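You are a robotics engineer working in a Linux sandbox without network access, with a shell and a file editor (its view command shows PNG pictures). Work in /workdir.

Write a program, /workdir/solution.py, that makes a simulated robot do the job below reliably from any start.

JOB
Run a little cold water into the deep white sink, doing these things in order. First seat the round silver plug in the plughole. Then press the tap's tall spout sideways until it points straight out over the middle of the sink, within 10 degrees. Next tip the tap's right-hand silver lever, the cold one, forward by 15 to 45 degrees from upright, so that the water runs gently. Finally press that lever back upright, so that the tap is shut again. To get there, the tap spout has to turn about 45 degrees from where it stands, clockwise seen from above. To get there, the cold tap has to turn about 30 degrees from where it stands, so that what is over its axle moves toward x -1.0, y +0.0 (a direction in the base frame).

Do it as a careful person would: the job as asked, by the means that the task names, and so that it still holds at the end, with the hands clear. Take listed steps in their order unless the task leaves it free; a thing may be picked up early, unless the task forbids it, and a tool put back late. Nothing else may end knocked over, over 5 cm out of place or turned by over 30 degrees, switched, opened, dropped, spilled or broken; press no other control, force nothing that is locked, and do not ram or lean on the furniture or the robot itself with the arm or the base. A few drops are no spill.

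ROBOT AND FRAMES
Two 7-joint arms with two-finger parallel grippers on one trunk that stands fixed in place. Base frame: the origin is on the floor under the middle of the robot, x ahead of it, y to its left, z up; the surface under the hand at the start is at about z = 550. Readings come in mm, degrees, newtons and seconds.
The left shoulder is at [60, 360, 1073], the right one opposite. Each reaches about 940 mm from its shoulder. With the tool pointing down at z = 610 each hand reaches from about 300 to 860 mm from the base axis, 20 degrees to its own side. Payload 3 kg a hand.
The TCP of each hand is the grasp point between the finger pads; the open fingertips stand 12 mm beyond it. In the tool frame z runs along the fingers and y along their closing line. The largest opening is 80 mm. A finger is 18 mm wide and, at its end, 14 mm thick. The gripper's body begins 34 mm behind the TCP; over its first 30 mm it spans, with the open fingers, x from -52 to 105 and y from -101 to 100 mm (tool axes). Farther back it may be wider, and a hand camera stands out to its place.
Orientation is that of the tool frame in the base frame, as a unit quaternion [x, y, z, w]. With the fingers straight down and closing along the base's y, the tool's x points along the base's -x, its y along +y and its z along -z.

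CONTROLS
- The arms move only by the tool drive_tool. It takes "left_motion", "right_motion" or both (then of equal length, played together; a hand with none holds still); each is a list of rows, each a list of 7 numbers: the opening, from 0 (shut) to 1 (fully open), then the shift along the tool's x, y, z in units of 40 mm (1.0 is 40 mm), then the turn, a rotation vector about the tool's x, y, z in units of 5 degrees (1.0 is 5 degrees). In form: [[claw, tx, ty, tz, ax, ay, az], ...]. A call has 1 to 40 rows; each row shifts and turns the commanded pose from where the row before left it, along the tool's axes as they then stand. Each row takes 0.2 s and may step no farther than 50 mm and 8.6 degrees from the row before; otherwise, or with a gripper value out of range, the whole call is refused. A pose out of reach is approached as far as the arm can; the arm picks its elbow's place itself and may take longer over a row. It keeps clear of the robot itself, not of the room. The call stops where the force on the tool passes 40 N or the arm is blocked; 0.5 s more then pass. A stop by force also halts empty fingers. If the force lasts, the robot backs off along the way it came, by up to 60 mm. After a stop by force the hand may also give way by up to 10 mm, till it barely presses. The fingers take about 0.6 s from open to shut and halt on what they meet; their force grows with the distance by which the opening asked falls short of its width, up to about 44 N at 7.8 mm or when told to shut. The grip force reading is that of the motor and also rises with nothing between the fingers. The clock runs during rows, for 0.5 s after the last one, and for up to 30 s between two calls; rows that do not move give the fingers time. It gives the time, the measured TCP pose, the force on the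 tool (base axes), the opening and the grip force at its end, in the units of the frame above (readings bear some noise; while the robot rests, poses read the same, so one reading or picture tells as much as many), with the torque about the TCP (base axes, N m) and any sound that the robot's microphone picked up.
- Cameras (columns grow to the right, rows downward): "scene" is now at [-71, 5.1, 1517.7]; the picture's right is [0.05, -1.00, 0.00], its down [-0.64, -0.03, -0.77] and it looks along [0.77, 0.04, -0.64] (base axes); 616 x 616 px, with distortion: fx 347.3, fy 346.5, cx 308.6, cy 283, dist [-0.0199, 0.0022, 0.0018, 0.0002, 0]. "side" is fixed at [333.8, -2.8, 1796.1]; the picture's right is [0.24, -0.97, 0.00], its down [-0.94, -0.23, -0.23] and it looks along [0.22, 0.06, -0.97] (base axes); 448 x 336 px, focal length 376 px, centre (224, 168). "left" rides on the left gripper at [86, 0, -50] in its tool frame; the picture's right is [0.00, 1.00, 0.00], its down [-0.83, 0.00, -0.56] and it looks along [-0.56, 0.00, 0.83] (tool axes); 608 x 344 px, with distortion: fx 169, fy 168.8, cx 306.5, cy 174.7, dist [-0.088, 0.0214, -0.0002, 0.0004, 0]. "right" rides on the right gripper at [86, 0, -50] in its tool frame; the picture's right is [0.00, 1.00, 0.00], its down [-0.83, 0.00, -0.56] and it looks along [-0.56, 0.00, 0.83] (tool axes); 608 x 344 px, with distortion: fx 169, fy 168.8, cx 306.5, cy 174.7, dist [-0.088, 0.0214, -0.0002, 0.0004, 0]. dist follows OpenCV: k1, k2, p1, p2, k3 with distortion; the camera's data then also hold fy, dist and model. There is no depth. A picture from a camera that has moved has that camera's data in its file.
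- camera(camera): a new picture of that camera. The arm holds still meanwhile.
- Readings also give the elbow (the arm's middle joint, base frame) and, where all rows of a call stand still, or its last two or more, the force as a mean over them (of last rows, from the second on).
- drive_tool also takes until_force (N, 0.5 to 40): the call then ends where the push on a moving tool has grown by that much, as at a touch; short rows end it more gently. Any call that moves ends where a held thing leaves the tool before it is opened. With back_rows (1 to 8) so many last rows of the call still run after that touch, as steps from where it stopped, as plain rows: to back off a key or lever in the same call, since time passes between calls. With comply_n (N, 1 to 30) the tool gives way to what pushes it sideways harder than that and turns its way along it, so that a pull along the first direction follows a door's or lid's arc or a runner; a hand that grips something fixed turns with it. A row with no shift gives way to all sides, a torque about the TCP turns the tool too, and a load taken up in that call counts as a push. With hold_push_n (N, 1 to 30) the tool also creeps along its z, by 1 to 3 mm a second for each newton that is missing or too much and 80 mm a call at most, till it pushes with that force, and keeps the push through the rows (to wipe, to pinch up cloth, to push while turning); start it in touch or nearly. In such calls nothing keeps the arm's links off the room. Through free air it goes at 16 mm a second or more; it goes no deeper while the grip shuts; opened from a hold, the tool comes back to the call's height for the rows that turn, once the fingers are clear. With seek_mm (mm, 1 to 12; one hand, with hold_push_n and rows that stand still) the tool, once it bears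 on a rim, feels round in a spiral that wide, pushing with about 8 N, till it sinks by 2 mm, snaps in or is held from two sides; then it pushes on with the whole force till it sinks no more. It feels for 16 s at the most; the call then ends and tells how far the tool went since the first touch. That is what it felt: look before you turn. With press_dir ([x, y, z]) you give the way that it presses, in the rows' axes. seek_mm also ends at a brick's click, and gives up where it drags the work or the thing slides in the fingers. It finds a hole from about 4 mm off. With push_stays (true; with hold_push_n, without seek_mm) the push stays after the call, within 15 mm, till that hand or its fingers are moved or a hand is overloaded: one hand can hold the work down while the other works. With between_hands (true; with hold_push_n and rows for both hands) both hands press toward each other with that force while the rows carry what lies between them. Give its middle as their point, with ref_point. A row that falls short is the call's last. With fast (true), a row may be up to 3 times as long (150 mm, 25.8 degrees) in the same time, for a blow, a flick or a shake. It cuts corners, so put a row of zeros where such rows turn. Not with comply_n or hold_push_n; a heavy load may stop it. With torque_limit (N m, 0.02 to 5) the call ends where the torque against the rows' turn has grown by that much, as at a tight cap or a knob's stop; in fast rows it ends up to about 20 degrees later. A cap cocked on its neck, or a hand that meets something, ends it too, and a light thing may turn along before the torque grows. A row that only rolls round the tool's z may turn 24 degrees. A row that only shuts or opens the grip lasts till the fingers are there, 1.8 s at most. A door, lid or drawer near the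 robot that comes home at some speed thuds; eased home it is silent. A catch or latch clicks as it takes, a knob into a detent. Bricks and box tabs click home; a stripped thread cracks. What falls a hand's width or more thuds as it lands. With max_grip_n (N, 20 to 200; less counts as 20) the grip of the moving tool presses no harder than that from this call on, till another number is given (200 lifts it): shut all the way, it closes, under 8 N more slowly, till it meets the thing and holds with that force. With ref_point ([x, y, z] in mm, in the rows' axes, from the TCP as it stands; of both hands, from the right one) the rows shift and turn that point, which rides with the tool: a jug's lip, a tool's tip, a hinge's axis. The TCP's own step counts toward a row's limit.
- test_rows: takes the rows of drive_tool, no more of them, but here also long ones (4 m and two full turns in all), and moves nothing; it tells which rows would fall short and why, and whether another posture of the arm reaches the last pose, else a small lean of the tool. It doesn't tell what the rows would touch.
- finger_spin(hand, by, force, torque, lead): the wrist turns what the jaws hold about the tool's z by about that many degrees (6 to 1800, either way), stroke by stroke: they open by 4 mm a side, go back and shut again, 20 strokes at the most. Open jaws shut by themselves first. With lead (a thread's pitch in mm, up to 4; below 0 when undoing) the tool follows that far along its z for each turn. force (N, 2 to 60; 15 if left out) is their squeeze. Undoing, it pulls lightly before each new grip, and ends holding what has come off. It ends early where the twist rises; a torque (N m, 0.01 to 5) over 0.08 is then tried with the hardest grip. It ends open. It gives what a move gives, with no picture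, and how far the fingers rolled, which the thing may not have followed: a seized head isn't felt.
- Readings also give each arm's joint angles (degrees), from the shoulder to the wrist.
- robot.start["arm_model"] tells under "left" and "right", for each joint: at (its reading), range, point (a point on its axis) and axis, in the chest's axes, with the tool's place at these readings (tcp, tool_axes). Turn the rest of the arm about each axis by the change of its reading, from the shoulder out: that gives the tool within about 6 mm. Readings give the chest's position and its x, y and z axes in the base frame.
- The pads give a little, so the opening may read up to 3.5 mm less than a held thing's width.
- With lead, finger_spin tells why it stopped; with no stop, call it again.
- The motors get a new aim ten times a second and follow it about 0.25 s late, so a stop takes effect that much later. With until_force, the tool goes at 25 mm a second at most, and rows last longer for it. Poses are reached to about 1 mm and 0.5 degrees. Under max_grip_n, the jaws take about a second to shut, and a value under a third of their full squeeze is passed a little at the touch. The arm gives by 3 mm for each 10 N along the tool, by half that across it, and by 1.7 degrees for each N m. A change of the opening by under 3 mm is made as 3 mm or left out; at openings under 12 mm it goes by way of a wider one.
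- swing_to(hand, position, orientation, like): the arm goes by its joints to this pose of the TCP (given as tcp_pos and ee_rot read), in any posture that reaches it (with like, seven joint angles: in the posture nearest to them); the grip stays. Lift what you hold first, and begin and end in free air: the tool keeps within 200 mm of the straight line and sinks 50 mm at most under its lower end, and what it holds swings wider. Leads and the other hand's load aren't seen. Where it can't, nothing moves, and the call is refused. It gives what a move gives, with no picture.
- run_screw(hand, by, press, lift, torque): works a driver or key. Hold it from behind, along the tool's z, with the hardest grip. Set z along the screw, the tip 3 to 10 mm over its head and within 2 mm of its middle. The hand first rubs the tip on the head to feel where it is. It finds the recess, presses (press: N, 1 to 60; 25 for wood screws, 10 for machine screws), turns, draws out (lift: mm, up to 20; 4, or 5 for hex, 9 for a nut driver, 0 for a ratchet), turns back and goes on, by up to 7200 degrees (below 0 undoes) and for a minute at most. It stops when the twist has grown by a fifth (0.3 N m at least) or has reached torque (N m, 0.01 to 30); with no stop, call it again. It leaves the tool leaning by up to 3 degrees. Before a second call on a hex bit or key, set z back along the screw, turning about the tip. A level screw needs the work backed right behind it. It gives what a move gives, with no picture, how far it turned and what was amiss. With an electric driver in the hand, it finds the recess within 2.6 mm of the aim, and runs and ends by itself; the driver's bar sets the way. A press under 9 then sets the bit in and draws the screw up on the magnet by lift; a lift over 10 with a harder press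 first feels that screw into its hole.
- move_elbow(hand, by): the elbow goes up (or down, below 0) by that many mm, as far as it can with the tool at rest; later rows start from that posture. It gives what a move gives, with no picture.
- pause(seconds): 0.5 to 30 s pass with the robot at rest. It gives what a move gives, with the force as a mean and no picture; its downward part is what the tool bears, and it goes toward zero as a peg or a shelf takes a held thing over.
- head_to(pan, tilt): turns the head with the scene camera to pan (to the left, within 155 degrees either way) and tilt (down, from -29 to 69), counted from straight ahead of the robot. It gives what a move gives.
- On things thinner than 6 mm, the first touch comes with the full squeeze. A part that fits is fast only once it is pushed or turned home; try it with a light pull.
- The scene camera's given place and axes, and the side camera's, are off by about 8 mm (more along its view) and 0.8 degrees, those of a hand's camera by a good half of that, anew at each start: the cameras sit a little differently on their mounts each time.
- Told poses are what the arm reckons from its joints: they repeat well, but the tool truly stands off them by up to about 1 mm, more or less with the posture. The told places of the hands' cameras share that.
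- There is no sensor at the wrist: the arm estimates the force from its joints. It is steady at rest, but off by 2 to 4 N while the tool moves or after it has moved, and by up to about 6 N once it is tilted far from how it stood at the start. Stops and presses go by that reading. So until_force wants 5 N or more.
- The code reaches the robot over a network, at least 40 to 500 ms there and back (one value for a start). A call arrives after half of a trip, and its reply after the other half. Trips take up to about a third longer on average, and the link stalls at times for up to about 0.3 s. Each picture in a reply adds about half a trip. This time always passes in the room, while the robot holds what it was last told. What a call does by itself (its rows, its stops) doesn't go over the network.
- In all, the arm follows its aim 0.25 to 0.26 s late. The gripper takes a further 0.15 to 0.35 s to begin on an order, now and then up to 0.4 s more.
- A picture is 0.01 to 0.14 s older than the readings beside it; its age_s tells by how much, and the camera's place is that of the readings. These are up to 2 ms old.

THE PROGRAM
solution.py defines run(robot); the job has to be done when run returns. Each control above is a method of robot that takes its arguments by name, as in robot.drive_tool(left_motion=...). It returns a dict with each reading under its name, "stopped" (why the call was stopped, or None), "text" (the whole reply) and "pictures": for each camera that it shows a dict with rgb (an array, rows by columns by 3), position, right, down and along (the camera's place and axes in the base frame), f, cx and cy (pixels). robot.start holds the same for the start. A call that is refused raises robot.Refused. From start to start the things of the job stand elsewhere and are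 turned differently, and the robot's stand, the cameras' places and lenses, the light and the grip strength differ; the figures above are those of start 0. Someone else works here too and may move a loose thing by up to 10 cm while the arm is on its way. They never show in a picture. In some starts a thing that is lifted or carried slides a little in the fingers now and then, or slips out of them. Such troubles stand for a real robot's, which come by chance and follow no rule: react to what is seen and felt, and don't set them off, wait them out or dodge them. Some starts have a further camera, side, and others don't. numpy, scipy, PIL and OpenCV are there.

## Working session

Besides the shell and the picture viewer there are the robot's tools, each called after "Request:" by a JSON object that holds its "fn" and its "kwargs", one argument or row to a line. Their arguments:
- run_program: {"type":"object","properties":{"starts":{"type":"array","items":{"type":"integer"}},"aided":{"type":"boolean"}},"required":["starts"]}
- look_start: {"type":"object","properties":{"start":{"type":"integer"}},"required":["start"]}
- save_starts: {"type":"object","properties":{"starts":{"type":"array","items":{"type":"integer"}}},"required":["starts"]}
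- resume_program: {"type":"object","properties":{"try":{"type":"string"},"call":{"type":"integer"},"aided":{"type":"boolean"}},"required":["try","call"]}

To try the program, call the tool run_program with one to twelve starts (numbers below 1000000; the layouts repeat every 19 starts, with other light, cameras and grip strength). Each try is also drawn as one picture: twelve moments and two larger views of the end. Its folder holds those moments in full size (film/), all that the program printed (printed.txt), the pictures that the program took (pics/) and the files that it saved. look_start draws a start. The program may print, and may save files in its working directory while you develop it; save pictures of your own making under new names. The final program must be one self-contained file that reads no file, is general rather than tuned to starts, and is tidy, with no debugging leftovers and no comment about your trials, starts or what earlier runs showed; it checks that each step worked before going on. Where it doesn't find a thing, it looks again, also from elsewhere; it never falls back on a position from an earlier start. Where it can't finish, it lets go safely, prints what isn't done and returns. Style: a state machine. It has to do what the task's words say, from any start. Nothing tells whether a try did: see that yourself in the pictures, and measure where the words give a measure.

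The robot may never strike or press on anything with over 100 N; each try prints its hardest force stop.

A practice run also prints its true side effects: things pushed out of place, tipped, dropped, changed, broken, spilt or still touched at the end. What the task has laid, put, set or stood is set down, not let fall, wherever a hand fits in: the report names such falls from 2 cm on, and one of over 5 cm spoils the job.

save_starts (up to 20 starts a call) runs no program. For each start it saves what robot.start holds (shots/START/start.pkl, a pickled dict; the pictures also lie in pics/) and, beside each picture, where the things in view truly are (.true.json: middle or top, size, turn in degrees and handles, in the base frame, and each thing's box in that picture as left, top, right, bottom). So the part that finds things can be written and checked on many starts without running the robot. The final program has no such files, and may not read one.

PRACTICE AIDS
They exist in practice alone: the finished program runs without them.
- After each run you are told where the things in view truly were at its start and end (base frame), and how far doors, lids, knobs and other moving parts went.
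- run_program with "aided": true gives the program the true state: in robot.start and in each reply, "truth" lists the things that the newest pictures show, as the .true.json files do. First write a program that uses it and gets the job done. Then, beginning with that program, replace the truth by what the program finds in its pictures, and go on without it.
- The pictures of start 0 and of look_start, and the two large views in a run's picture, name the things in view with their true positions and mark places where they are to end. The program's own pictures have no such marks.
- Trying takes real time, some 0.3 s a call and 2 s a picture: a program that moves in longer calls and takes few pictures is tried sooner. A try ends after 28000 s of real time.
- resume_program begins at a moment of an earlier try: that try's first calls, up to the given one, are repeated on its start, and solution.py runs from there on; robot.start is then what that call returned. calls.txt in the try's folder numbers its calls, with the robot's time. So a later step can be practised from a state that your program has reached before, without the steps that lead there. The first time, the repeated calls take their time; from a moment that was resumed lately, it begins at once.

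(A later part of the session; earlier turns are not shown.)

```bash
cd /workdir; cat > tab.py <<'E'
import json,pickle,glob,sys
for i in range(19):
    s=pickle.load(open(f'shots/{i}/start.pkl','rb'))
    T={}
    for f in glob.glob(f'shots/{i}/pics/*.true.json'):
        for t in json.load(open(f))['things']: T[t['name']]=t
    print(i,'L',s['left_tcp_pos'],s['left_ee_rot'],'R',s['right_tcp_pos'],s['right_ee_rot'],s['head pan, tilt'],s['chest position'],list(s['pictures']))
    for n,t in T.items():
        print('   ',n,{k:v for k,v in t.items() if k not in('name','box','corners','own_corners','moves')})
E
python3 tab.py
```

```text
0 L [646.6, 214.4, 1239.4] [0.0, 1.0, 0.0, -0.001] R [447.9, -186.0, 1307.9] [0.0, 1.0, 0.001, 0.0] [3.1, 39.9] [-0.0, 0.0, 1073.0] ['scene', 'right', 'left', 'side']
    plug {'centre': [734.0, 220.0, 873.0], 'size': [68.0, 68.0, 27.0], 'yaw': -90.0, 'tilt': 0, 'foot_top_z': [860.0, 887.0], 'handles': [[734.0, 220.0, 882.0]]}
    deep sink plug hole {'top': [465.0, 0.0, 550.0], 'size': [24.0, 24.0], 'yaw': -90.0}
    tap spout {'centre': [682.0, -55.0, 1130.0], 'handles': [[603.0, -135.0, 1093.0]], 'axis': [0.0, 0.0, 1.0], 'pivot': [737.0, 0.0, 950.0], 'now': 45.0, 'shut_open': [0.0, 60.0]}
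    cold tap {'centre': [737.0, -64.0, 931.0], 'handles': [[737.0, -72.0, 975.0]], 'axis': [0.0, -1.0, 0.0], 'pivot': [737.0, -41.0, 910.0], 'now': -0.0, 'shut_open': [0.0, 85.0]}
    hot tap {'centre': [737.0, 63.0, 931.0], 'handles': [[737.0, 72.0, 975.0]], 'axis': [0.0, -1.0, 0.0], 'pivot': [737.0, 41.0, 910.0], 'now': 0.0, 'shut_open': [0.0, 85.0]}
    hand towel {'centre': [830.0, 561.0, 1312.0], 'top_z': 1433.0, 'lies_open': 0.07}
1 L [467.8, 129.5, 1237.5] [0.001, 1.0, 0.0, 0.0] R [556.5, -333.7, 1254.1] [0.0, 1.0, -0.001, 0.0] [-7.3, 37.9] [0.2, 0.0, 1073.1] ['scene', 'right', 'left', 'side']
    plug {'centre': [834.0, 120.0, 873.0], 'size': [68.0, 68.0, 27.0], 'yaw': -90.0, 'tilt': 0, 'foot_top_z': [860.0, 887.0], 'handles': [[834.0, 120.0, 882.0]]}
    deep sink plug hole {'top': [565.0, -100.0, 550.0], 'size': [24.0, 24.0], 'yaw': -90.0}
    tap spout {'centre': [782.0, -155.0, 1130.0], 'handles': [[703.0, -235.0, 1093.0]], 'axis': [0.0, 0.0, 1.0], 'pivot': [837.0, -100.0, 950.0], 'now': 45.0, 'shut_open': [0.0, 60.0]}
    cold tap {'centre': [837.0, -164.0, 931.0], 'handles': [[837.0, -172.0, 975.0]], 'axis': [0.0, -1.0, 0.0], 'pivot': [837.0, -141.0, 910.0], 'now': -0.0, 'shut_open': [0.0, 85.0]}
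    heated airer switch {'centre': [677.0, 230.0, 1416.0], 'handles': [[673.0, 230.0, 1416.0]], 'axis': [0.0, -1.0, 0.0], 'pivot': [680.0, 230.0, 1415.0], 'now': -10.0, 'shut_open': [-10.0, 10.0]}
    mangle pressure screw {'centre': [870.0, -630.0, 1201.0], 'handles': [[870.0, -630.0, 1205.0]], 'axis': [0.0, 0.0, -1.0], 'pivot': [870.0, -630.0, 1170.0], 'now': 0.0, 'shut_open': [0.0, 270.0]}
2 L [474.7, 100.4, 1258.2] [0.001, 1.0, 0.0, 0.0] R [496.6, -397.8, 1297.5] [0.0, 1.0, 0.0, 0.0] [-4.5, 38.9] [-0.1, -0.0, 1072.9] ['scene', 'right', 'left', 'side']
    plug {'centre': [734.0, 120.0, 873.0], 'size': [68.0, 68.0, 27.0], 'yaw': -90.0, 'tilt': 0, 'foot_top_z': [860.0, 887.0], 'handles': [[734.0, 120.0, 882.0]]}
    deep sink plug hole {'top': [465.0, -100.0, 550.0], 'size': [24.0, 24.0], 'yaw': -90.0}
    tap spout {'centre': [682.0, -155.0, 1130.0], 'handles': [[603.0, -235.0, 1093.0]], 'axis': [0.0, 0.0, 1.0], 'pivot': [737.0, -100.0, 950.0], 'now': 45.0, 'shut_open': [0.0, 60.0]}
    cold tap {'centre': [737.0, -164.0, 931.0], 'handles': [[737.0, -172.0, 975.0]], 'axis': [0.0, -1.0, 0.0], 'pivot': [737.0, -141.0, 910.0], 'now': -0.0, 'shut_open': [0.0, 85.0]}
    mangle pressure screw {'centre': [770.0, -630.0, 1201.0], 'handles': [[770.0, -630.0, 1205.0]], 'axis': [0.0, 0.0, -1.0], 'pivot': [770.0, -630.0, 1170.0], 'now': 0.0, 'shut_open': [0.0, 270.0]}
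    mangle roller yoke {'centre': [770.0, -630.0, 1092.0], 'axis': [0.0, 0.0, -1.0], 'now': 0.0, 'shut_open': [0.0, 4.0]}
    carousel peg {'centre': [820.0, -497.0, 1545.0], 'handles': [[818.0, -495.0, 1574.0]], 'axis': [0.78, 0.62, 0.0], 'pivot': [823.0, -501.0, 1547.0], 'now': -0.0, 'shut_open': [0.0, 17.0]}
    mangle top roller {'centre': [770.0, -630.0, 1052.0], 'axis': [0.0, -1.0, 0.0], 'pivot': [770.0, -630.0, 1052.0], 'now': 0.0, 'shut_open': [0.0, 360.0]}
    hot tap {'centre': [737.0, -37.0, 931.0], 'handles': [[737.0, -28.0, 975.0]], 'axis': [0.0, -1.0, 0.0], 'pivot': [737.0, -59.0, 910.0], 'now': 0.0, 'shut_open': [0.0, 85.0]}
3 L [609.2, 91.9, 1242.7] [-0.001, 1.0, 0.0, 0.0] R [521.1, -327.9, 1266.1] [0.0, 1.0, 0.0, 0.0] [-11.7, 44.5] [-0.1, 0.0, 1073.1] ['scene', 'right', 'left', 'side']
    plug {'centre': [734.0, 120.0, 873.0], 'size': [68.0, 68.0, 27.0], 'yaw': -90.0, 'tilt': 0, 'foot_top_z': [860.0, 887.0], 'handles': [[734.0, 120.0, 882.0]]}
    deep sink plug hole {'top': [465.0, -100.0, 550.0], 'size': [24.0, 24.0], 'yaw': -90.0}
    tap spout {'centre': [682.0, -155.0, 1130.0], 'handles': [[603.0, -234.0, 1093.0]], 'axis': [0.0, 0.0, 1.0], 'pivot': [737.0, -100.0, 950.0], 'now': 45.0, 'shut_open': [0.0, 60.0]}
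    cold tap {'centre': [737.0, -164.0, 931.0], 'handles': [[737.0, -172.0, 975.0]], 'axis': [0.0, -1.0, 0.0], 'pivot': [737.0, -141.0, 910.0], 'now': -0.0, 'shut_open': [0.0, 85.0]}
    hot tap {'centre': [737.0, -36.0, 931.0], 'handles': [[737.0, -28.0, 975.0]], 'axis': [0.0, -1.0, 0.0], 'pivot': [737.0, -59.0, 910.0], 'now': 0.0, 'shut_open': [0.0, 85.0]}
    mangle pressure screw {'centre': [770.0, -630.0, 1201.0], 'handles': [[770.0, -630.0, 1205.0]], 'axis': [0.0, 0.0, -1.0], 'pivot': [770.0, -630.0, 1170.0], 'now': 0.0, 'shut_open': [0.0, 270.0]}
    mangle roller yoke {'centre': [770.0, -630.0, 1092.0], 'axis': [0.0, 0.0, -1.0], 'now': 0.0, 'shut_open': [0.0, 4.0]}
    hand towel {'centre': [830.0, 461.0, 1312.0], 'top_z': 1433.0, 'lies_open': 0.07}
    carousel peg {'centre': [780.0, -547.0, 1545.0], 'handles': [[777.0, -546.0, 1574.0]], 'axis': [0.43, 0.9, 0.0], 'pivot': [784.0, -549.0, 1547.0], 'now': -0.0, 'shut_open': [0.0, 17.0]}
    mangle top roller {'centre': [770.0, -630.0, 1052.0], 'axis': [0.0, -1.0, 0.0], 'pivot': [770.0, -630.0, 1052.0], 'now': 0.0, 'shut_open': [0.0, 360.0]}
4 L [520.1, 84.1, 1256.1] [0.0, 1.0, 0.0, 0.0] R [600.5, -357.8, 1324.7] [0.002, 1.0, -0.001, 0.0] [-5.2, 44.7] [-0.1, -0.1, 1072.9] ['scene', 'right', 'left', 'side']
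    plug {'centre': [734.0, 120.0, 873.0], 'size': [68.0, 68.0, 27.0], 'yaw': -90.0, 'tilt': 0, 'foot_top_z': [860.0, 887.0], 'handles': [[734.0, 120.0, 882.0]]}
    deep sink plug hole {'top': [465.0, -100.0, 550.0], 'size': [24.0, 24.0], 'yaw': -90.0}
    tap spout {'centre': [682.0, -155.0, 1130.0], 'handles': [[603.0, -235.0, 1093.0]], 'axis': [0.0, 0.0, 1.0], 'pivot': [737.0, -100.0, 950.0], 'now': 45.0, 'shut_open': [0.0, 60.0]}
    cold tap {'centre': [737.0, -164.0, 931.0], 'handles': [[737.0, -172.0, 975.0]], 'axis': [0.0, -1.0, 0.0], 'pivot': [737.0, -141.0, 910.0], 'now': -0.0, 'shut_open': [0.0, 85.0]}
    mangle pressure screw {'centre': [770.0, -630.0, 1201.0], 'handles': [[770.0, -630.0, 1205.0]], 'axis': [0.0, 0.0, -1.0], 'pivot': [770.0, -630.0, 1170.0], 'now': 0.0, 'shut_open': [0.0, 270.0]}
    carousel peg {'centre': [765.0, -610.0, 1545.0], 'handles': [[762.0, -610.0, 1574.0]], 'axis': [0.0, 1.0, 0.0], 'pivot': [770.0, -610.0, 1547.0], 'now': -0.0, 'shut_open': [0.0, 17.0]}
    mangle roller yoke {'centre': [770.0, -630.0, 1092.0], 'axis': [0.0, 0.0, -1.0], 'now': 0.0, 'shut_open': [0.0, 4.0]}
    hot tap {'centre': [737.0, -37.0, 931.0], 'handles': [[737.0, -28.0, 975.0]], 'axis': [0.0, -1.0, 0.0], 'pivot': [737.0, -59.0, 910.0], 'now': 0.0, 'shut_open': [0.0, 85.0]}
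    mangle top roller {'centre': [770.0, -630.0, 1052.0], 'axis': [0.0, -1.0, 0.0], 'pivot': [770.0, -630.0, 1052.0], 'now': 0.0, 'shut_open': [0.0, 360.0]}
5 L [545.1, 163.0, 1265.7] [0.0, 1.0, 0.0, 0.0] R [481.9, -258.3, 1304.0] [0.001, 1.0, 0.0, 0.0] [5.0, 37.7] [0.0, 0.1, 1073.0] ['scene', 'right', 'left', 'side']
    plug {'centre': [784.0, 220.0, 873.0], 'size': [68.0, 68.0, 27.0], 'yaw': -90.0, 'tilt': 0, 'foot_top_z': [860.0, 887.0], 'handles': [[784.0, 220.0, 882.0]]}
    deep sink plug hole {'top': [515.0, 0.0, 550.0], 'size': [24.0, 24.0], 'yaw': -90.0}
    tap spout {'centre': [732.0, -55.0, 1130.0], 'handles': [[653.0, -135.0, 1093.0]], 'axis': [0.0, 0.0, 1.0], 'pivot': [787.0, 0.0, 950.0], 'now': 45.0, 'shut_open': [0.0, 60.0]}
    cold tap {'centre': [787.0, -64.0, 931.0], 'handles': [[787.0, -72.0, 975.0]], 'axis': [0.0, -1.0, 0.0], 'pivot': [787.0, -41.0, 910.0], 'now': -0.0, 'shut_open': [0.0, 85.0]}
    hot tap {'centre': [787.0, 63.0, 931.0], 'handles': [[787.0, 72.0, 975.0]], 'axis': [0.0, -1.0, 0.0], 'pivot': [787.0, 41.0, 910.0], 'now': 0.0, 'shut_open': [0.0, 85.0]}
    mangle pressure screw {'centre': [820.0, -530.0, 1201.0], 'handles': [[820.0, -530.0, 1205.0]], 'axis': [0.0, 0.0, -1.0], 'pivot': [820.0, -530.0, 1170.0], 'now': 0.0, 'shut_open': [0.0, 270.0]}
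6 L [551.0, 203.9, 1272.9] [0.0, 1.0, 0.0, 0.0] R [523.2, -258.6, 1321.3] [0.0, 1.0, 0.0, 0.0] [0.2, 41.9] [0.2, 0.1, 1073.1] ['scene', 'right', 'left', 'side']
    plug {'centre': [734.0, 220.0, 873.0], 'size': [68.0, 68.0, 27.0], 'yaw': -90.0, 'tilt': 0, 'foot_top_z': [860.0, 887.0], 'handles': [[734.0, 220.0, 882.0]]}
    deep sink plug hole {'top': [465.0, 0.0, 550.0], 'size': [24.0, 24.0], 'yaw': -90.0}
    tap spout {'centre': [682.0, -55.0, 1130.0], 'handles': [[603.0, -134.0, 1093.0]], 'axis': [0.0, 0.0, 1.0], 'pivot': [737.0, 0.0, 950.0], 'now': 45.0, 'shut_open': [0.0, 60.0]}
    cold tap {'centre': [737.0, -64.0, 931.0], 'handles': [[737.0, -72.0, 975.0]], 'axis': [0.0, -1.0, 0.0], 'pivot': [737.0, -41.0, 910.0], 'now': -0.0, 'shut_open': [0.0, 85.0]}
    mangle pressure screw {'centre': [770.0, -530.0, 1201.0], 'handles': [[770.0, -530.0, 1205.0]], 'axis': [0.0, 0.0, -1.0], 'pivot': [770.0, -530.0, 1170.0], 'now': 0.0, 'shut_open': [0.0, 270.0]}
    hot tap {'centre': [737.0, 64.0, 931.0], 'handles': [[737.0, 72.0, 975.0]], 'axis': [0.0, -1.0, 0.0], 'pivot': [737.0, 41.0, 910.0], 'now': 0.0, 'shut_open': [0.0, 85.0]}
    mangle roller yoke {'centre': [770.0, -530.0, 1092.0], 'axis': [0.0, 0.0, -1.0], 'now': 0.0, 'shut_open': [0.0, 4.0]}
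7 L [544.8, 224.6, 1262.0] [0.0, 1.0, 0.0, 0.0] R [551.8, -266.5, 1247.2] [0.0, 1.0, 0.0, 0.0] [-0.5, 38.3] [-0.0, 0.2, 1073.0] ['scene', 'right', 'left', 'side']
    plug {'centre': [784.0, 270.0, 873.0], 'size': [68.0, 68.0, 27.0], 'yaw': -90.0, 'tilt': 0, 'foot_top_z': [860.0, 887.0], 'handles': [[784.0, 270.0, 882.0]]}
    deep sink plug hole {'top': [515.0, 50.0, 550.0], 'size': [24.0, 24.0], 'yaw': -90.0}
    tap spout {'centre': [732.0, -5.0, 1130.0], 'handles': [[653.0, -85.0, 1093.0]], 'axis': [0.0, 0.0, 1.0], 'pivot': [787.0, 50.0, 950.0], 'now': 45.0, 'shut_open': [0.0, 60.0]}
    cold tap {'centre': [787.0, -14.0, 931.0], 'handles': [[787.0, -22.0, 975.0]], 'axis': [0.0, -1.0, 0.0], 'pivot': [787.0, 9.0, 910.0], 'now': -0.0, 'shut_open': [0.0, 85.0]}
    heated airer switch {'centre': [627.0, 380.0, 1416.0], 'handles': [[623.0, 380.0, 1416.0]], 'axis': [0.0, -1.0, 0.0], 'pivot': [630.0, 380.0, 1415.0], 'now': -10.0, 'shut_open': [-10.0, 10.0]}
    mangle pressure screw {'centre': [820.0, -480.0, 1201.0], 'handles': [[820.0, -480.0, 1205.0]], 'axis': [0.0, 0.0, -1.0], 'pivot': [820.0, -480.0, 1170.0], 'now': 0.0, 'shut_open': [0.0, 270.0]}
    mangle roller yoke {'centre': [820.0, -480.0, 1092.0], 'axis': [0.0, 0.0, -1.0], 'now': 0.0, 'shut_open': [0.0, 4.0]}
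    mangle top roller {'centre': [820.0, -480.0, 1052.0], 'axis': [0.0, -1.0, 0.0], 'pivot': [820.0, -480.0, 1052.0], 'now': 0.0, 'shut_open': [0.0, 360.0]}
    hot tap {'centre': [787.0, 113.0, 931.0], 'handles': [[787.0, 122.0, 975.0]], 'axis': [0.0, -1.0, 0.0], 'pivot': [787.0, 91.0, 910.0], 'now': 0.0, 'shut_open': [0.0, 85.0]}
    carousel peg {'centre': [870.0, -347.0, 1545.0], 'handles': [[868.0, -345.0, 1574.0]], 'axis': [0.78, 0.62, 0.0], 'pivot': [873.0, -351.0, 1547.0], 'now': -0.0, 'shut_open': [0.0, 17.0]}
    mangle crank {'centre': [820.0, -493.0, 995.0], 'axis': [0.0, -1.0, 0.0], 'pivot': [820.0, -687.0, 992.0], 'now': -0.0, 'shut_open': [0.0, 360.0]}
8 L [582.6, 215.5, 1235.8] [0.001, 1.0, -0.001, 0.0] R [495.0, -233.1, 1289.9] [0.0, 1.0, 0.0, 0.0] [5.1, 35.1] [-0.1, 0.1, 1073.1] ['scene', 'right', 'left', 'side']
    plug {'centre': [834.0, 220.0, 873.0], 'size': [68.0, 68.0, 27.0], 'yaw': -90.0, 'tilt': 0, 'foot_top_z': [860.0, 887.0], 'handles': [[834.0, 220.0, 882.0]]}
    deep sink plug hole {'top': [565.0, 0.0, 550.0], 'size': [24.0, 24.0], 'yaw': -90.0}
    tap spout {'centre': [782.0, -55.0, 1130.0], 'handles': [[703.0, -135.0, 1093.0]], 'axis': [0.0, 0.0, 1.0], 'pivot': [837.0, 0.0, 950.0], 'now': 45.0, 'shut_open': [0.0, 60.0]}
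    cold tap {'centre': [837.0, -64.0, 931.0], 'handles': [[837.0, -72.0, 975.0]], 'axis': [0.0, -1.0, 0.0], 'pivot': [837.0, -41.0, 910.0], 'now': -0.0, 'shut_open': [0.0, 85.0]}
    hot tap {'centre': [837.0, 63.0, 931.0], 'handles': [[837.0, 72.0, 975.0]], 'axis': [0.0, -1.0, 0.0], 'pivot': [837.0, 41.0, 910.0], 'now': 0.0, 'shut_open': [0.0, 85.0]}
9 L [471.9, 113.3, 1309.7] [0.0, 1.0, -0.001, 0.0] R [441.6, -286.0, 1234.2] [0.001, 1.0, 0.001, 0.001] [-11.7, 42.4] [0.0, 0.1, 1072.9] ['scene', 'right', 'left', 'side']
    plug {'centre': [734.0, 170.0, 873.0], 'size': [68.0, 68.0, 27.0], 'yaw': -90.0, 'tilt': 0, 'foot_top_z': [860.0, 887.0], 'handles': [[734.0, 170.0, 882.0]]}
    deep sink plug hole {'top': [465.0, -50.0, 550.0], 'size': [24.0, 24.0], 'yaw': -90.0}
    tap spout {'centre': [682.0, -105.0, 1130.0], 'handles': [[603.0, -184.0, 1093.0]], 'axis': [0.0, 0.0, 1.0], 'pivot': [737.0, -50.0, 950.0], 'now': 45.0, 'shut_open': [0.0, 60.0]}
    cold tap {'centre': [737.0, -114.0, 931.0], 'handles': [[737.0, -122.0, 975.0]], 'axis': [0.0, -1.0, 0.0], 'pivot': [737.0, -91.0, 910.0], 'now': -0.0, 'shut_open': [0.0, 85.0]}
    heated airer switch {'centre': [577.0, 280.0, 1416.0], 'handles': [[573.0, 280.0, 1416.0]], 'axis': [0.0, -1.0, 0.0], 'pivot': [580.0, 280.0, 1415.0], 'now': -10.0, 'shut_open': [-10.0, 10.0]}
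    mangle pressure screw {'centre': [770.0, -580.0, 1201.0], 'handles': [[770.0, -580.0, 1205.0]], 'axis': [0.0, 0.0, -1.0], 'pivot': [770.0, -580.0, 1170.0], 'now': 0.0, 'shut_open': [0.0, 270.0]}
10 L [580.4, 185.4, 1240.3] [0.001, 1.0, 0.0, 0.0] R [606.1, -343.2, 1268.5] [0.001, 1.0, -0.001, 0.0] [-3.4, 39.3] [0.1, -0.1, 1072.9] ['scene', 'right', 'left', 'side']
    plug {'centre': [734.0, 220.0, 873.0], 'size': [68.0, 68.0, 27.0], 'yaw': -90.0, 'tilt': 0, 'foot_top_z': [860.0, 887.0], 'handles': [[734.0, 220.0, 882.0]]}
    deep sink plug hole {'top': [465.0, 0.0, 550.0], 'size': [24.0, 24.0], 'yaw': -90.0}
    tap spout {'centre': [682.0, -55.0, 1130.0], 'handles': [[603.0, -135.0, 1093.0]], 'axis': [0.0, 0.0, 1.0], 'pivot': [737.0, 0.0, 950.0], 'now': 45.0, 'shut_open': [0.0, 60.0]}
    cold tap {'centre': [737.0, -64.0, 931.0], 'handles': [[737.0, -72.0, 975.0]], 'axis': [0.0, -1.0, 0.0], 'pivot': [737.0, -41.0, 910.0], 'now': -0.0, 'shut_open': [0.0, 85.0]}
    mangle pressure screw {'centre': [770.0, -530.0, 1201.0], 'handles': [[770.0, -530.0, 1205.0]], 'axis': [0.0, 0.0, -1.0], 'pivot': [770.0, -530.0, 1170.0], 'now': 0.0, 'shut_open': [0.0, 270.0]}
    mangle roller yoke {'centre': [770.0, -530.0, 1092.0], 'axis': [0.0, 0.0, -1.0], 'now': 0.0, 'shut_open': [0.0, 4.0]}
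    mangle top roller {'centre': [770.0, -530.0, 1052.0], 'axis': [0.0, -1.0, 0.0], 'pivot': [770.0, -530.0, 1052.0], 'now': 0.0, 'shut_open': [0.0, 360.0]}
    carousel peg {'centre': [942.0, -370.0, 1545.0], 'handles': [[943.0, -366.0, 1574.0]], 'axis': [0.97, -0.22, 0.0], 'pivot': [941.0, -374.0, 1547.0], 'now': -0.0, 'shut_open': [0.0, 17.0]}
    hot tap {'centre': [737.0, 63.0, 931.0], 'handles': [[737.0, 72.0, 975.0]], 'axis': [0.0, -1.0, 0.0], 'pivot': [737.0, 41.0, 910.0], 'now': 0.0, 'shut_open': [0.0, 85.0]}
    mangle crank {'centre': [770.0, -543.0, 995.0], 'axis': [0.0, -1.0, 0.0], 'pivot': [770.0, -737.0, 992.0], 'now': -0.0, 'shut_open': [0.0, 360.0]}
    mangle drip tray {'centre': [770.0, -530.0, 925.0], 'size': [300.0, 110.0, 30.0], 'yaw': -90.0, 'tilt': 0, 'foot_top_z': [910.0, 940.0]}
11 L [476.7, 92.6, 1247.0] [0.0, 1.0, 0.0, 0.0] R [592.8, -351.8, 1330.1] [0.001, 1.0, 0.0, 0.0] [-13.0, 39.3] [0.1, -0.1, 1072.8] ['scene', 'right', 'left', 'side']
    plug {'centre': [784.0, 120.0, 873.0], 'size': [68.0, 68.0, 27.0], 'yaw': -90.0, 'tilt': 0, 'foot_top_z': [860.0, 887.0], 'handles': [[784.0, 120.0, 882.0]]}
    deep sink plug hole {'top': [515.0, -100.0, 550.0], 'size': [24.0, 24.0], 'yaw': -90.0}
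    tap spout {'centre': [732.0, -155.0, 1130.0], 'handles': [[653.0, -235.0, 1093.0]], 'axis': [0.0, 0.0, 1.0], 'pivot': [787.0, -100.0, 950.0], 'now': 45.0, 'shut_open': [0.0, 60.0]}
    cold tap {'centre': [787.0, -164.0, 931.0], 'handles': [[787.0, -172.0, 975.0]], 'axis': [0.0, -1.0, 0.0], 'pivot': [787.0, -141.0, 910.0], 'now': -0.0, 'shut_open': [0.0, 85.0]}
    heated airer switch {'centre': [627.0, 230.0, 1416.0], 'handles': [[623.0, 230.0, 1416.0]], 'axis': [0.0, -1.0, 0.0], 'pivot': [630.0, 230.0, 1415.0], 'now': -10.0, 'shut_open': [-10.0, 10.0]}
    mangle pressure screw {'centre': [820.0, -630.0, 1201.0], 'handles': [[820.0, -630.0, 1205.0]], 'axis': [0.0, 0.0, -1.0], 'pivot': [820.0, -630.0, 1170.0], 'now': 0.0, 'shut_open': [0.0, 270.0]}
    mangle roller yoke {'centre': [820.0, -630.0, 1092.0], 'axis': [0.0, 0.0, -1.0], 'now': 0.0, 'shut_open': [0.0, 4.0]}
12 L [567.8, 177.1, 1279.7] [0.0, 1.0, 0.0, 0.0] R [492.8, -234.2, 1271.5] [0.001, 1.0, 0.001, 0.0] [7.2, 36.8] [-0.0, -0.1, 1073.0] ['scene', 'right', 'left', 'side']
    plug {'centre': [734.0, 220.0, 873.0], 'size': [68.0, 68.0, 27.0], 'yaw': -90.0, 'tilt': 0, 'foot_top_z': [860.0, 887.0], 'handles': [[734.0, 220.0, 882.0]]}
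    deep sink plug hole {'top': [465.0, 0.0, 550.0], 'size': [24.0, 24.0], 'yaw': -90.0}
    tap spout {'centre': [682.0, -55.0, 1130.0], 'handles': [[603.0, -135.0, 1093.0]], 'axis': [0.0, 0.0, 1.0], 'pivot': [737.0, 0.0, 950.0], 'now': 45.0, 'shut_open': [0.0, 60.0]}
    cold tap {'centre': [737.0, -64.0, 931.0], 'handles': [[737.0, -72.0, 975.0]], 'axis': [0.0, -1.0, 0.0], 'pivot': [737.0, -41.0, 910.0], 'now': -0.0, 'shut_open': [0.0, 85.0]}
    hot tap {'centre': [737.0, 63.0, 931.0], 'handles': [[737.0, 72.0, 975.0]], 'axis': [0.0, -1.0, 0.0], 'pivot': [737.0, 41.0, 910.0], 'now': 0.0, 'shut_open': [0.0, 85.0]}
    mangle pressure screw {'centre': [770.0, -530.0, 1201.0], 'handles': [[770.0, -530.0, 1205.0]], 'axis': [0.0, 0.0, -1.0], 'pivot': [770.0, -530.0, 1170.0], 'now': 0.0, 'shut_open': [0.0, 270.0]}
    mangle roller yoke {'centre': [770.0, -530.0, 1092.0], 'axis': [0.0, 0.0, -1.0], 'now': 0.0, 'shut_open': [0.0, 4.0]}
13 L [552.6, 202.8, 1230.4] [0.0, 1.0, 0.0, 0.0] R [496.7, -229.7, 1320.1] [0.001, 1.0, 0.0, 0.0] [4.9, 47.3] [0.0, 0.1, 1073.0] ['scene', 'right', 'left', 'side']
    plug {'centre': [734.0, 220.0, 873.0], 'size': [68.0, 68.0, 27.0], 'yaw': -90.0, 'tilt': 0, 'foot_top_z': [860.0, 887.0], 'handles': [[734.0, 220.0, 882.0]]}
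    deep sink plug hole {'top': [465.0, 0.0, 550.0], 'size': [24.0, 24.0], 'yaw': -90.0}
    tap spout {'centre': [682.0, -55.0, 1130.0], 'handles': [[603.0, -134.0, 1093.0]], 'axis': [0.0, 0.0, 1.0], 'pivot': [737.0, 0.0, 950.0], 'now': 45.0, 'shut_open': [0.0, 60.0]}
    cold tap {'centre': [737.0, -64.0, 931.0], 'handles': [[737.0, -72.0, 975.0]], 'axis': [0.0, -1.0, 0.0], 'pivot': [737.0, -41.0, 910.0], 'now': -0.0, 'shut_open': [0.0, 85.0]}
    hot tap {'centre': [737.0, 64.0, 931.0], 'handles': [[737.0, 72.0, 975.0]], 'axis': [0.0, -1.0, 0.0], 'pivot': [737.0, 41.0, 910.0], 'now': 0.0, 'shut_open': [0.0, 85.0]}
    mangle pressure screw {'centre': [770.0, -530.0, 1201.0], 'handles': [[770.0, -530.0, 1205.0]], 'axis': [0.0, 0.0, -1.0], 'pivot': [770.0, -530.0, 1170.0], 'now': 0.0, 'shut_open': [0.0, 270.0]}
14 L [468.6, 126.2, 1326.5] [0.0, 1.0, 0.0, 0.0] R [515.7, -265.0, 1278.9] [-0.001, 1.0, 0.0, 0.0] [4.6, 42.4] [0.1, 0.1, 1073.0] ['scene', 'right', 'left', 'side']
    plug {'centre': [734.0, 220.0, 873.0], 'size': [68.0, 68.0, 27.0], 'yaw': -90.0, 'tilt': 0, 'foot_top_z': [860.0, 887.0], 'handles': [[734.0, 220.0, 882.0]]}
    deep sink plug hole {'top': [465.0, 0.0, 550.0], 'size': [24.0, 24.0], 'yaw': -90.0}
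    tap spout {'centre': [682.0, -55.0, 1130.0], 'handles': [[603.0, -134.0, 1093.0]], 'axis': [0.0, 0.0, 1.0], 'pivot': [737.0, 0.0, 950.0], 'now': 45.0, 'shut_open': [0.0, 60.0]}
    cold tap {'centre': [737.0, -64.0, 931.0], 'handles': [[737.0, -72.0, 975.0]], 'axis': [0.0, -1.0, 0.0], 'pivot': [737.0, -41.0, 910.0], 'now': -0.0, 'shut_open': [0.0, 85.0]}
    heated airer switch {'centre': [577.0, 330.0, 1416.0], 'handles': [[573.0, 330.0, 1416.0]], 'axis': [0.0, -1.0, 0.0], 'pivot': [580.0, 330.0, 1415.0], 'now': -10.0, 'shut_open': [-10.0, 10.0]}
    mangle pressure screw {'centre': [770.0, -530.0, 1201.0], 'handles': [[770.0, -530.0, 1205.0]], 'axis': [0.0, 0.0, -1.0], 'pivot': [770.0, -530.0, 1170.0], 'now': 0.0, 'shut_open': [0.0, 270.0]}
    mangle roller yoke {'centre': [770.0, -530.0, 1092.0], 'axis': [0.0, 0.0, -1.0], 'now': 0.0, 'shut_open': [0.0, 4.0]}
    mangle top roller {'centre': [770.0, -530.0, 1052.0], 'axis': [0.0, -1.0, 0.0], 'pivot': [770.0, -530.0, 1052.0], 'now': 0.0, 'shut_open': [0.0, 360.0]}
    carousel peg {'centre': [766.0, -510.0, 1545.0], 'handles': [[762.0, -510.0, 1574.0]], 'axis': [0.0, 1.0, 0.0], 'pivot': [770.0, -510.0, 1547.0], 'now': -0.0, 'shut_open': [0.0, 17.0]}
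15 L [462.3, 257.0, 1322.0] [0.0, 1.0, 0.0, 0.0] R [582.6, -189.8, 1307.6] [0.002, 1.0, 0.0, 0.001] [5.5, 43.1] [0.0, 0.1, 1073.0] ['scene', 'right', 'left', 'side']
    plug {'centre': [734.0, 270.0, 873.0], 'size': [68.0, 68.0, 27.0], 'yaw': -90.0, 'tilt': 0, 'foot_top_z': [860.0, 887.0], 'handles': [[734.0, 270.0, 882.0]]}
    deep sink plug hole {'top': [465.0, 50.0, 550.0], 'size': [24.0, 24.0], 'yaw': -90.0}
    tap spout {'centre': [682.0, -5.0, 1130.0], 'handles': [[603.0, -85.0, 1093.0]], 'axis': [0.0, 0.0, 1.0], 'pivot': [737.0, 50.0, 950.0], 'now': 45.0, 'shut_open': [0.0, 60.0]}
    cold tap {'centre': [737.0, -14.0, 931.0], 'handles': [[737.0, -22.0, 975.0]], 'axis': [0.0, -1.0, 0.0], 'pivot': [737.0, 9.0, 910.0], 'now': -0.0, 'shut_open': [0.0, 85.0]}
    mangle pressure screw {'centre': [770.0, -480.0, 1201.0], 'handles': [[770.0, -480.0, 1205.0]], 'axis': [0.0, 0.0, -1.0], 'pivot': [770.0, -480.0, 1170.0], 'now': 0.0, 'shut_open': [0.0, 270.0]}
    carousel peg {'centre': [765.0, -460.0, 1545.0], 'handles': [[762.0, -460.0, 1574.0]], 'axis': [0.0, 1.0, 0.0], 'pivot': [770.0, -460.0, 1547.0], 'now': -0.0, 'shut_open': [0.0, 17.0]}
    mangle roller yoke {'centre': [770.0, -480.0, 1092.0], 'axis': [0.0, 0.0, -1.0], 'now': 0.0, 'shut_open': [0.0, 4.0]}
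    mangle top roller {'centre': [770.0, -480.0, 1052.0], 'axis': [0.0, -1.0, 0.0], 'pivot': [770.0, -480.0, 1052.0], 'now': 0.0, 'shut_open': [0.0, 360.0]}
16 L [458.1, 158.9, 1324.5] [0.0, 1.0, 0.0, 0.0] R [580.1, -338.5, 1332.3] [0.001, 1.0, 0.0, 0.001] [0.1, 43.4] [-0.1, 0.1, 1073.0] ['scene', 'right', 'left', 'side']
    plug {'centre': [734.0, 220.0, 873.0], 'size': [68.0, 68.0, 27.0], 'yaw': -90.0, 'tilt': 0, 'foot_top_z': [860.0, 887.0], 'handles': [[734.0, 220.0, 882.0]]}
    deep sink plug hole {'top': [465.0, 0.0, 550.0], 'size': [24.0, 24.0], 'yaw': -90.0}
    tap spout {'centre': [682.0, -55.0, 1130.0], 'handles': [[603.0, -135.0, 1093.0]], 'axis': [0.0, 0.0, 1.0], 'pivot': [737.0, 0.0, 950.0], 'now': 45.0, 'shut_open': [0.0, 60.0]}
    cold tap {'centre': [737.0, -64.0, 931.0], 'handles': [[737.0, -72.0, 975.0]], 'axis': [0.0, -1.0, 0.0], 'pivot': [737.0, -41.0, 910.0], 'now': -0.0, 'shut_open': [0.0, 85.0]}
    heated airer switch {'centre': [577.0, 330.0, 1416.0], 'handles': [[573.0, 330.0, 1416.0]], 'axis': [0.0, -1.0, 0.0], 'pivot': [580.0, 330.0, 1415.0], 'now': -10.0, 'shut_open': [-10.0, 10.0]}
    mangle pressure screw {'centre': [770.0, -530.0, 1201.0], 'handles': [[770.0, -530.0, 1205.0]], 'axis': [0.0, 0.0, -1.0], 'pivot': [770.0, -530.0, 1170.0], 'now': 0.0, 'shut_open': [0.0, 270.0]}
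    mangle roller yoke {'centre': [770.0, -530.0, 1092.0], 'axis': [0.0, 0.0, -1.0], 'now': 0.0, 'shut_open': [0.0, 4.0]}
    mangle top roller {'centre': [770.0, -530.0, 1052.0], 'axis': [0.0, -1.0, 0.0], 'pivot': [770.0, -530.0, 1052.0], 'now': 0.0, 'shut_open': [0.0, 360.0]}
    mangle crank {'centre': [770.0, -543.0, 995.0], 'axis': [0.0, -1.0, 0.0], 'pivot': [770.0, -737.0, 992.0], 'now': -0.0, 'shut_open': [0.0, 360.0]}
17 L [543.4, 189.5, 1236.6] [0.0, 1.0, 0.001, 0.0] R [464.7, -138.7, 1328.7] [0.0, 1.0, 0.0, 0.0] [1.9, 37.0] [-0.1, 0.1, 1073.0] ['scene', 'right', 'left', 'side']
    plug {'centre': [784.0, 270.0, 873.0], 'size': [68.0, 68.0, 27.0], 'yaw': -90.0, 'tilt': 0, 'foot_top_z': [860.0, 887.0], 'handles': [[784.0, 270.0, 882.0]]}
    deep sink plug hole {'top': [515.0, 50.0, 550.0], 'size': [24.0, 24.0], 'yaw': -90.0}
    tap spout {'centre': [732.0, -5.0, 1130.0], 'handles': [[653.0, -85.0, 1093.0]], 'axis': [0.0, 0.0, 1.0], 'pivot': [787.0, 50.0, 950.0], 'now': 45.0, 'shut_open': [0.0, 60.0]}
    cold tap {'centre': [787.0, -14.0, 931.0], 'handles': [[787.0, -22.0, 975.0]], 'axis': [0.0, -1.0, 0.0], 'pivot': [787.0, 9.0, 910.0], 'now': -0.0, 'shut_open': [0.0, 85.0]}
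    hot tap {'centre': [787.0, 113.0, 931.0], 'handles': [[787.0, 122.0, 975.0]], 'axis': [0.0, -1.0, 0.0], 'pivot': [787.0, 91.0, 910.0], 'now': 0.0, 'shut_open': [0.0, 85.0]}
18 L [450.9, 245.5, 1241.7] [0.001, 1.0, 0.0, 0.0] R [526.8, -238.0, 1287.3] [0.001, 1.0, -0.001, 0.0] [7.1, 43.5] [-0.1, -0.1, 1072.9] ['scene', 'right', 'left', 'side']
    plug {'centre': [784.0, 270.0, 873.0], 'size': [68.0, 68.0, 27.0], 'yaw': -90.0, 'tilt': 0, 'foot_top_z': [860.0, 887.0], 'handles': [[784.0, 270.0, 882.0]]}
    deep sink plug hole {'top': [515.0, 50.0, 550.0], 'size': [24.0, 24.0], 'yaw': -90.0}
    tap spout {'centre': [732.0, -5.0, 1130.0], 'handles': [[653.0, -85.0, 1093.0]], 'axis': [0.0, 0.0, 1.0], 'pivot': [787.0, 50.0, 950.0], 'now': 45.0, 'shut_open': [0.0, 60.0]}
    cold tap {'centre': [787.0, -14.0, 931.0], 'handles': [[787.0, -22.0, 975.0]], 'axis': [0.0, -1.0, 0.0], 'pivot': [787.0, 9.0, 910.0], 'now': -0.0, 'shut_open': [0.0, 85.0]}
    mangle pressure screw {'centre': [820.0, -480.0, 1201.0], 'handles': [[820.0, -480.0, 1205.0]], 'axis': [0.0, 0.0, -1.0], 'pivot': [820.0, -480.0, 1170.0], 'now': 0.0, 'shut_open': [0.0, 270.0]}
    mangle roller yoke {'centre': [820.0, -480.0, 1092.0], 'axis': [0.0, 0.0, -1.0], 'now': 0.0, 'shut_open': [0.0, 4.0]}
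    carousel peg {'centre': [815.0, -460.0, 1545.0], 'handles': [[812.0, -460.0, 1574.0]], 'axis': [0.0, 1.0, 0.0], 'pivot': [820.0, -460.0, 1547.0], 'now': -0.0, 'shut_open': [0.0, 17.0]}
    mangle top roller {'centre': [820.0, -480.0, 1052.0], 'axis': [0.0, -1.0, 0.0], 'pivot': [820.0, -480.0, 1052.0], 'now': 0.0, 'shut_open': [0.0, 360.0]}
```

```bash
cd /workdir; mkdir -p my; python3 -c "
from PIL import Image
for k,rng in enumerate([range(0,6),range(6,12),range(12,19)]):
    W=Image.new('RGB',(616*(4 if k==2 else 3),616*2))
    n=4 if k==2 else 3
    for j,i in enumerate(rng):
        W.paste(Image.open(f'shots/{i}/pics/000_scene.png'),(616*(j%n),616*(j//n)))
    W.save(f'my/scenes{k}.png')
"
```

```text
(no output)
```

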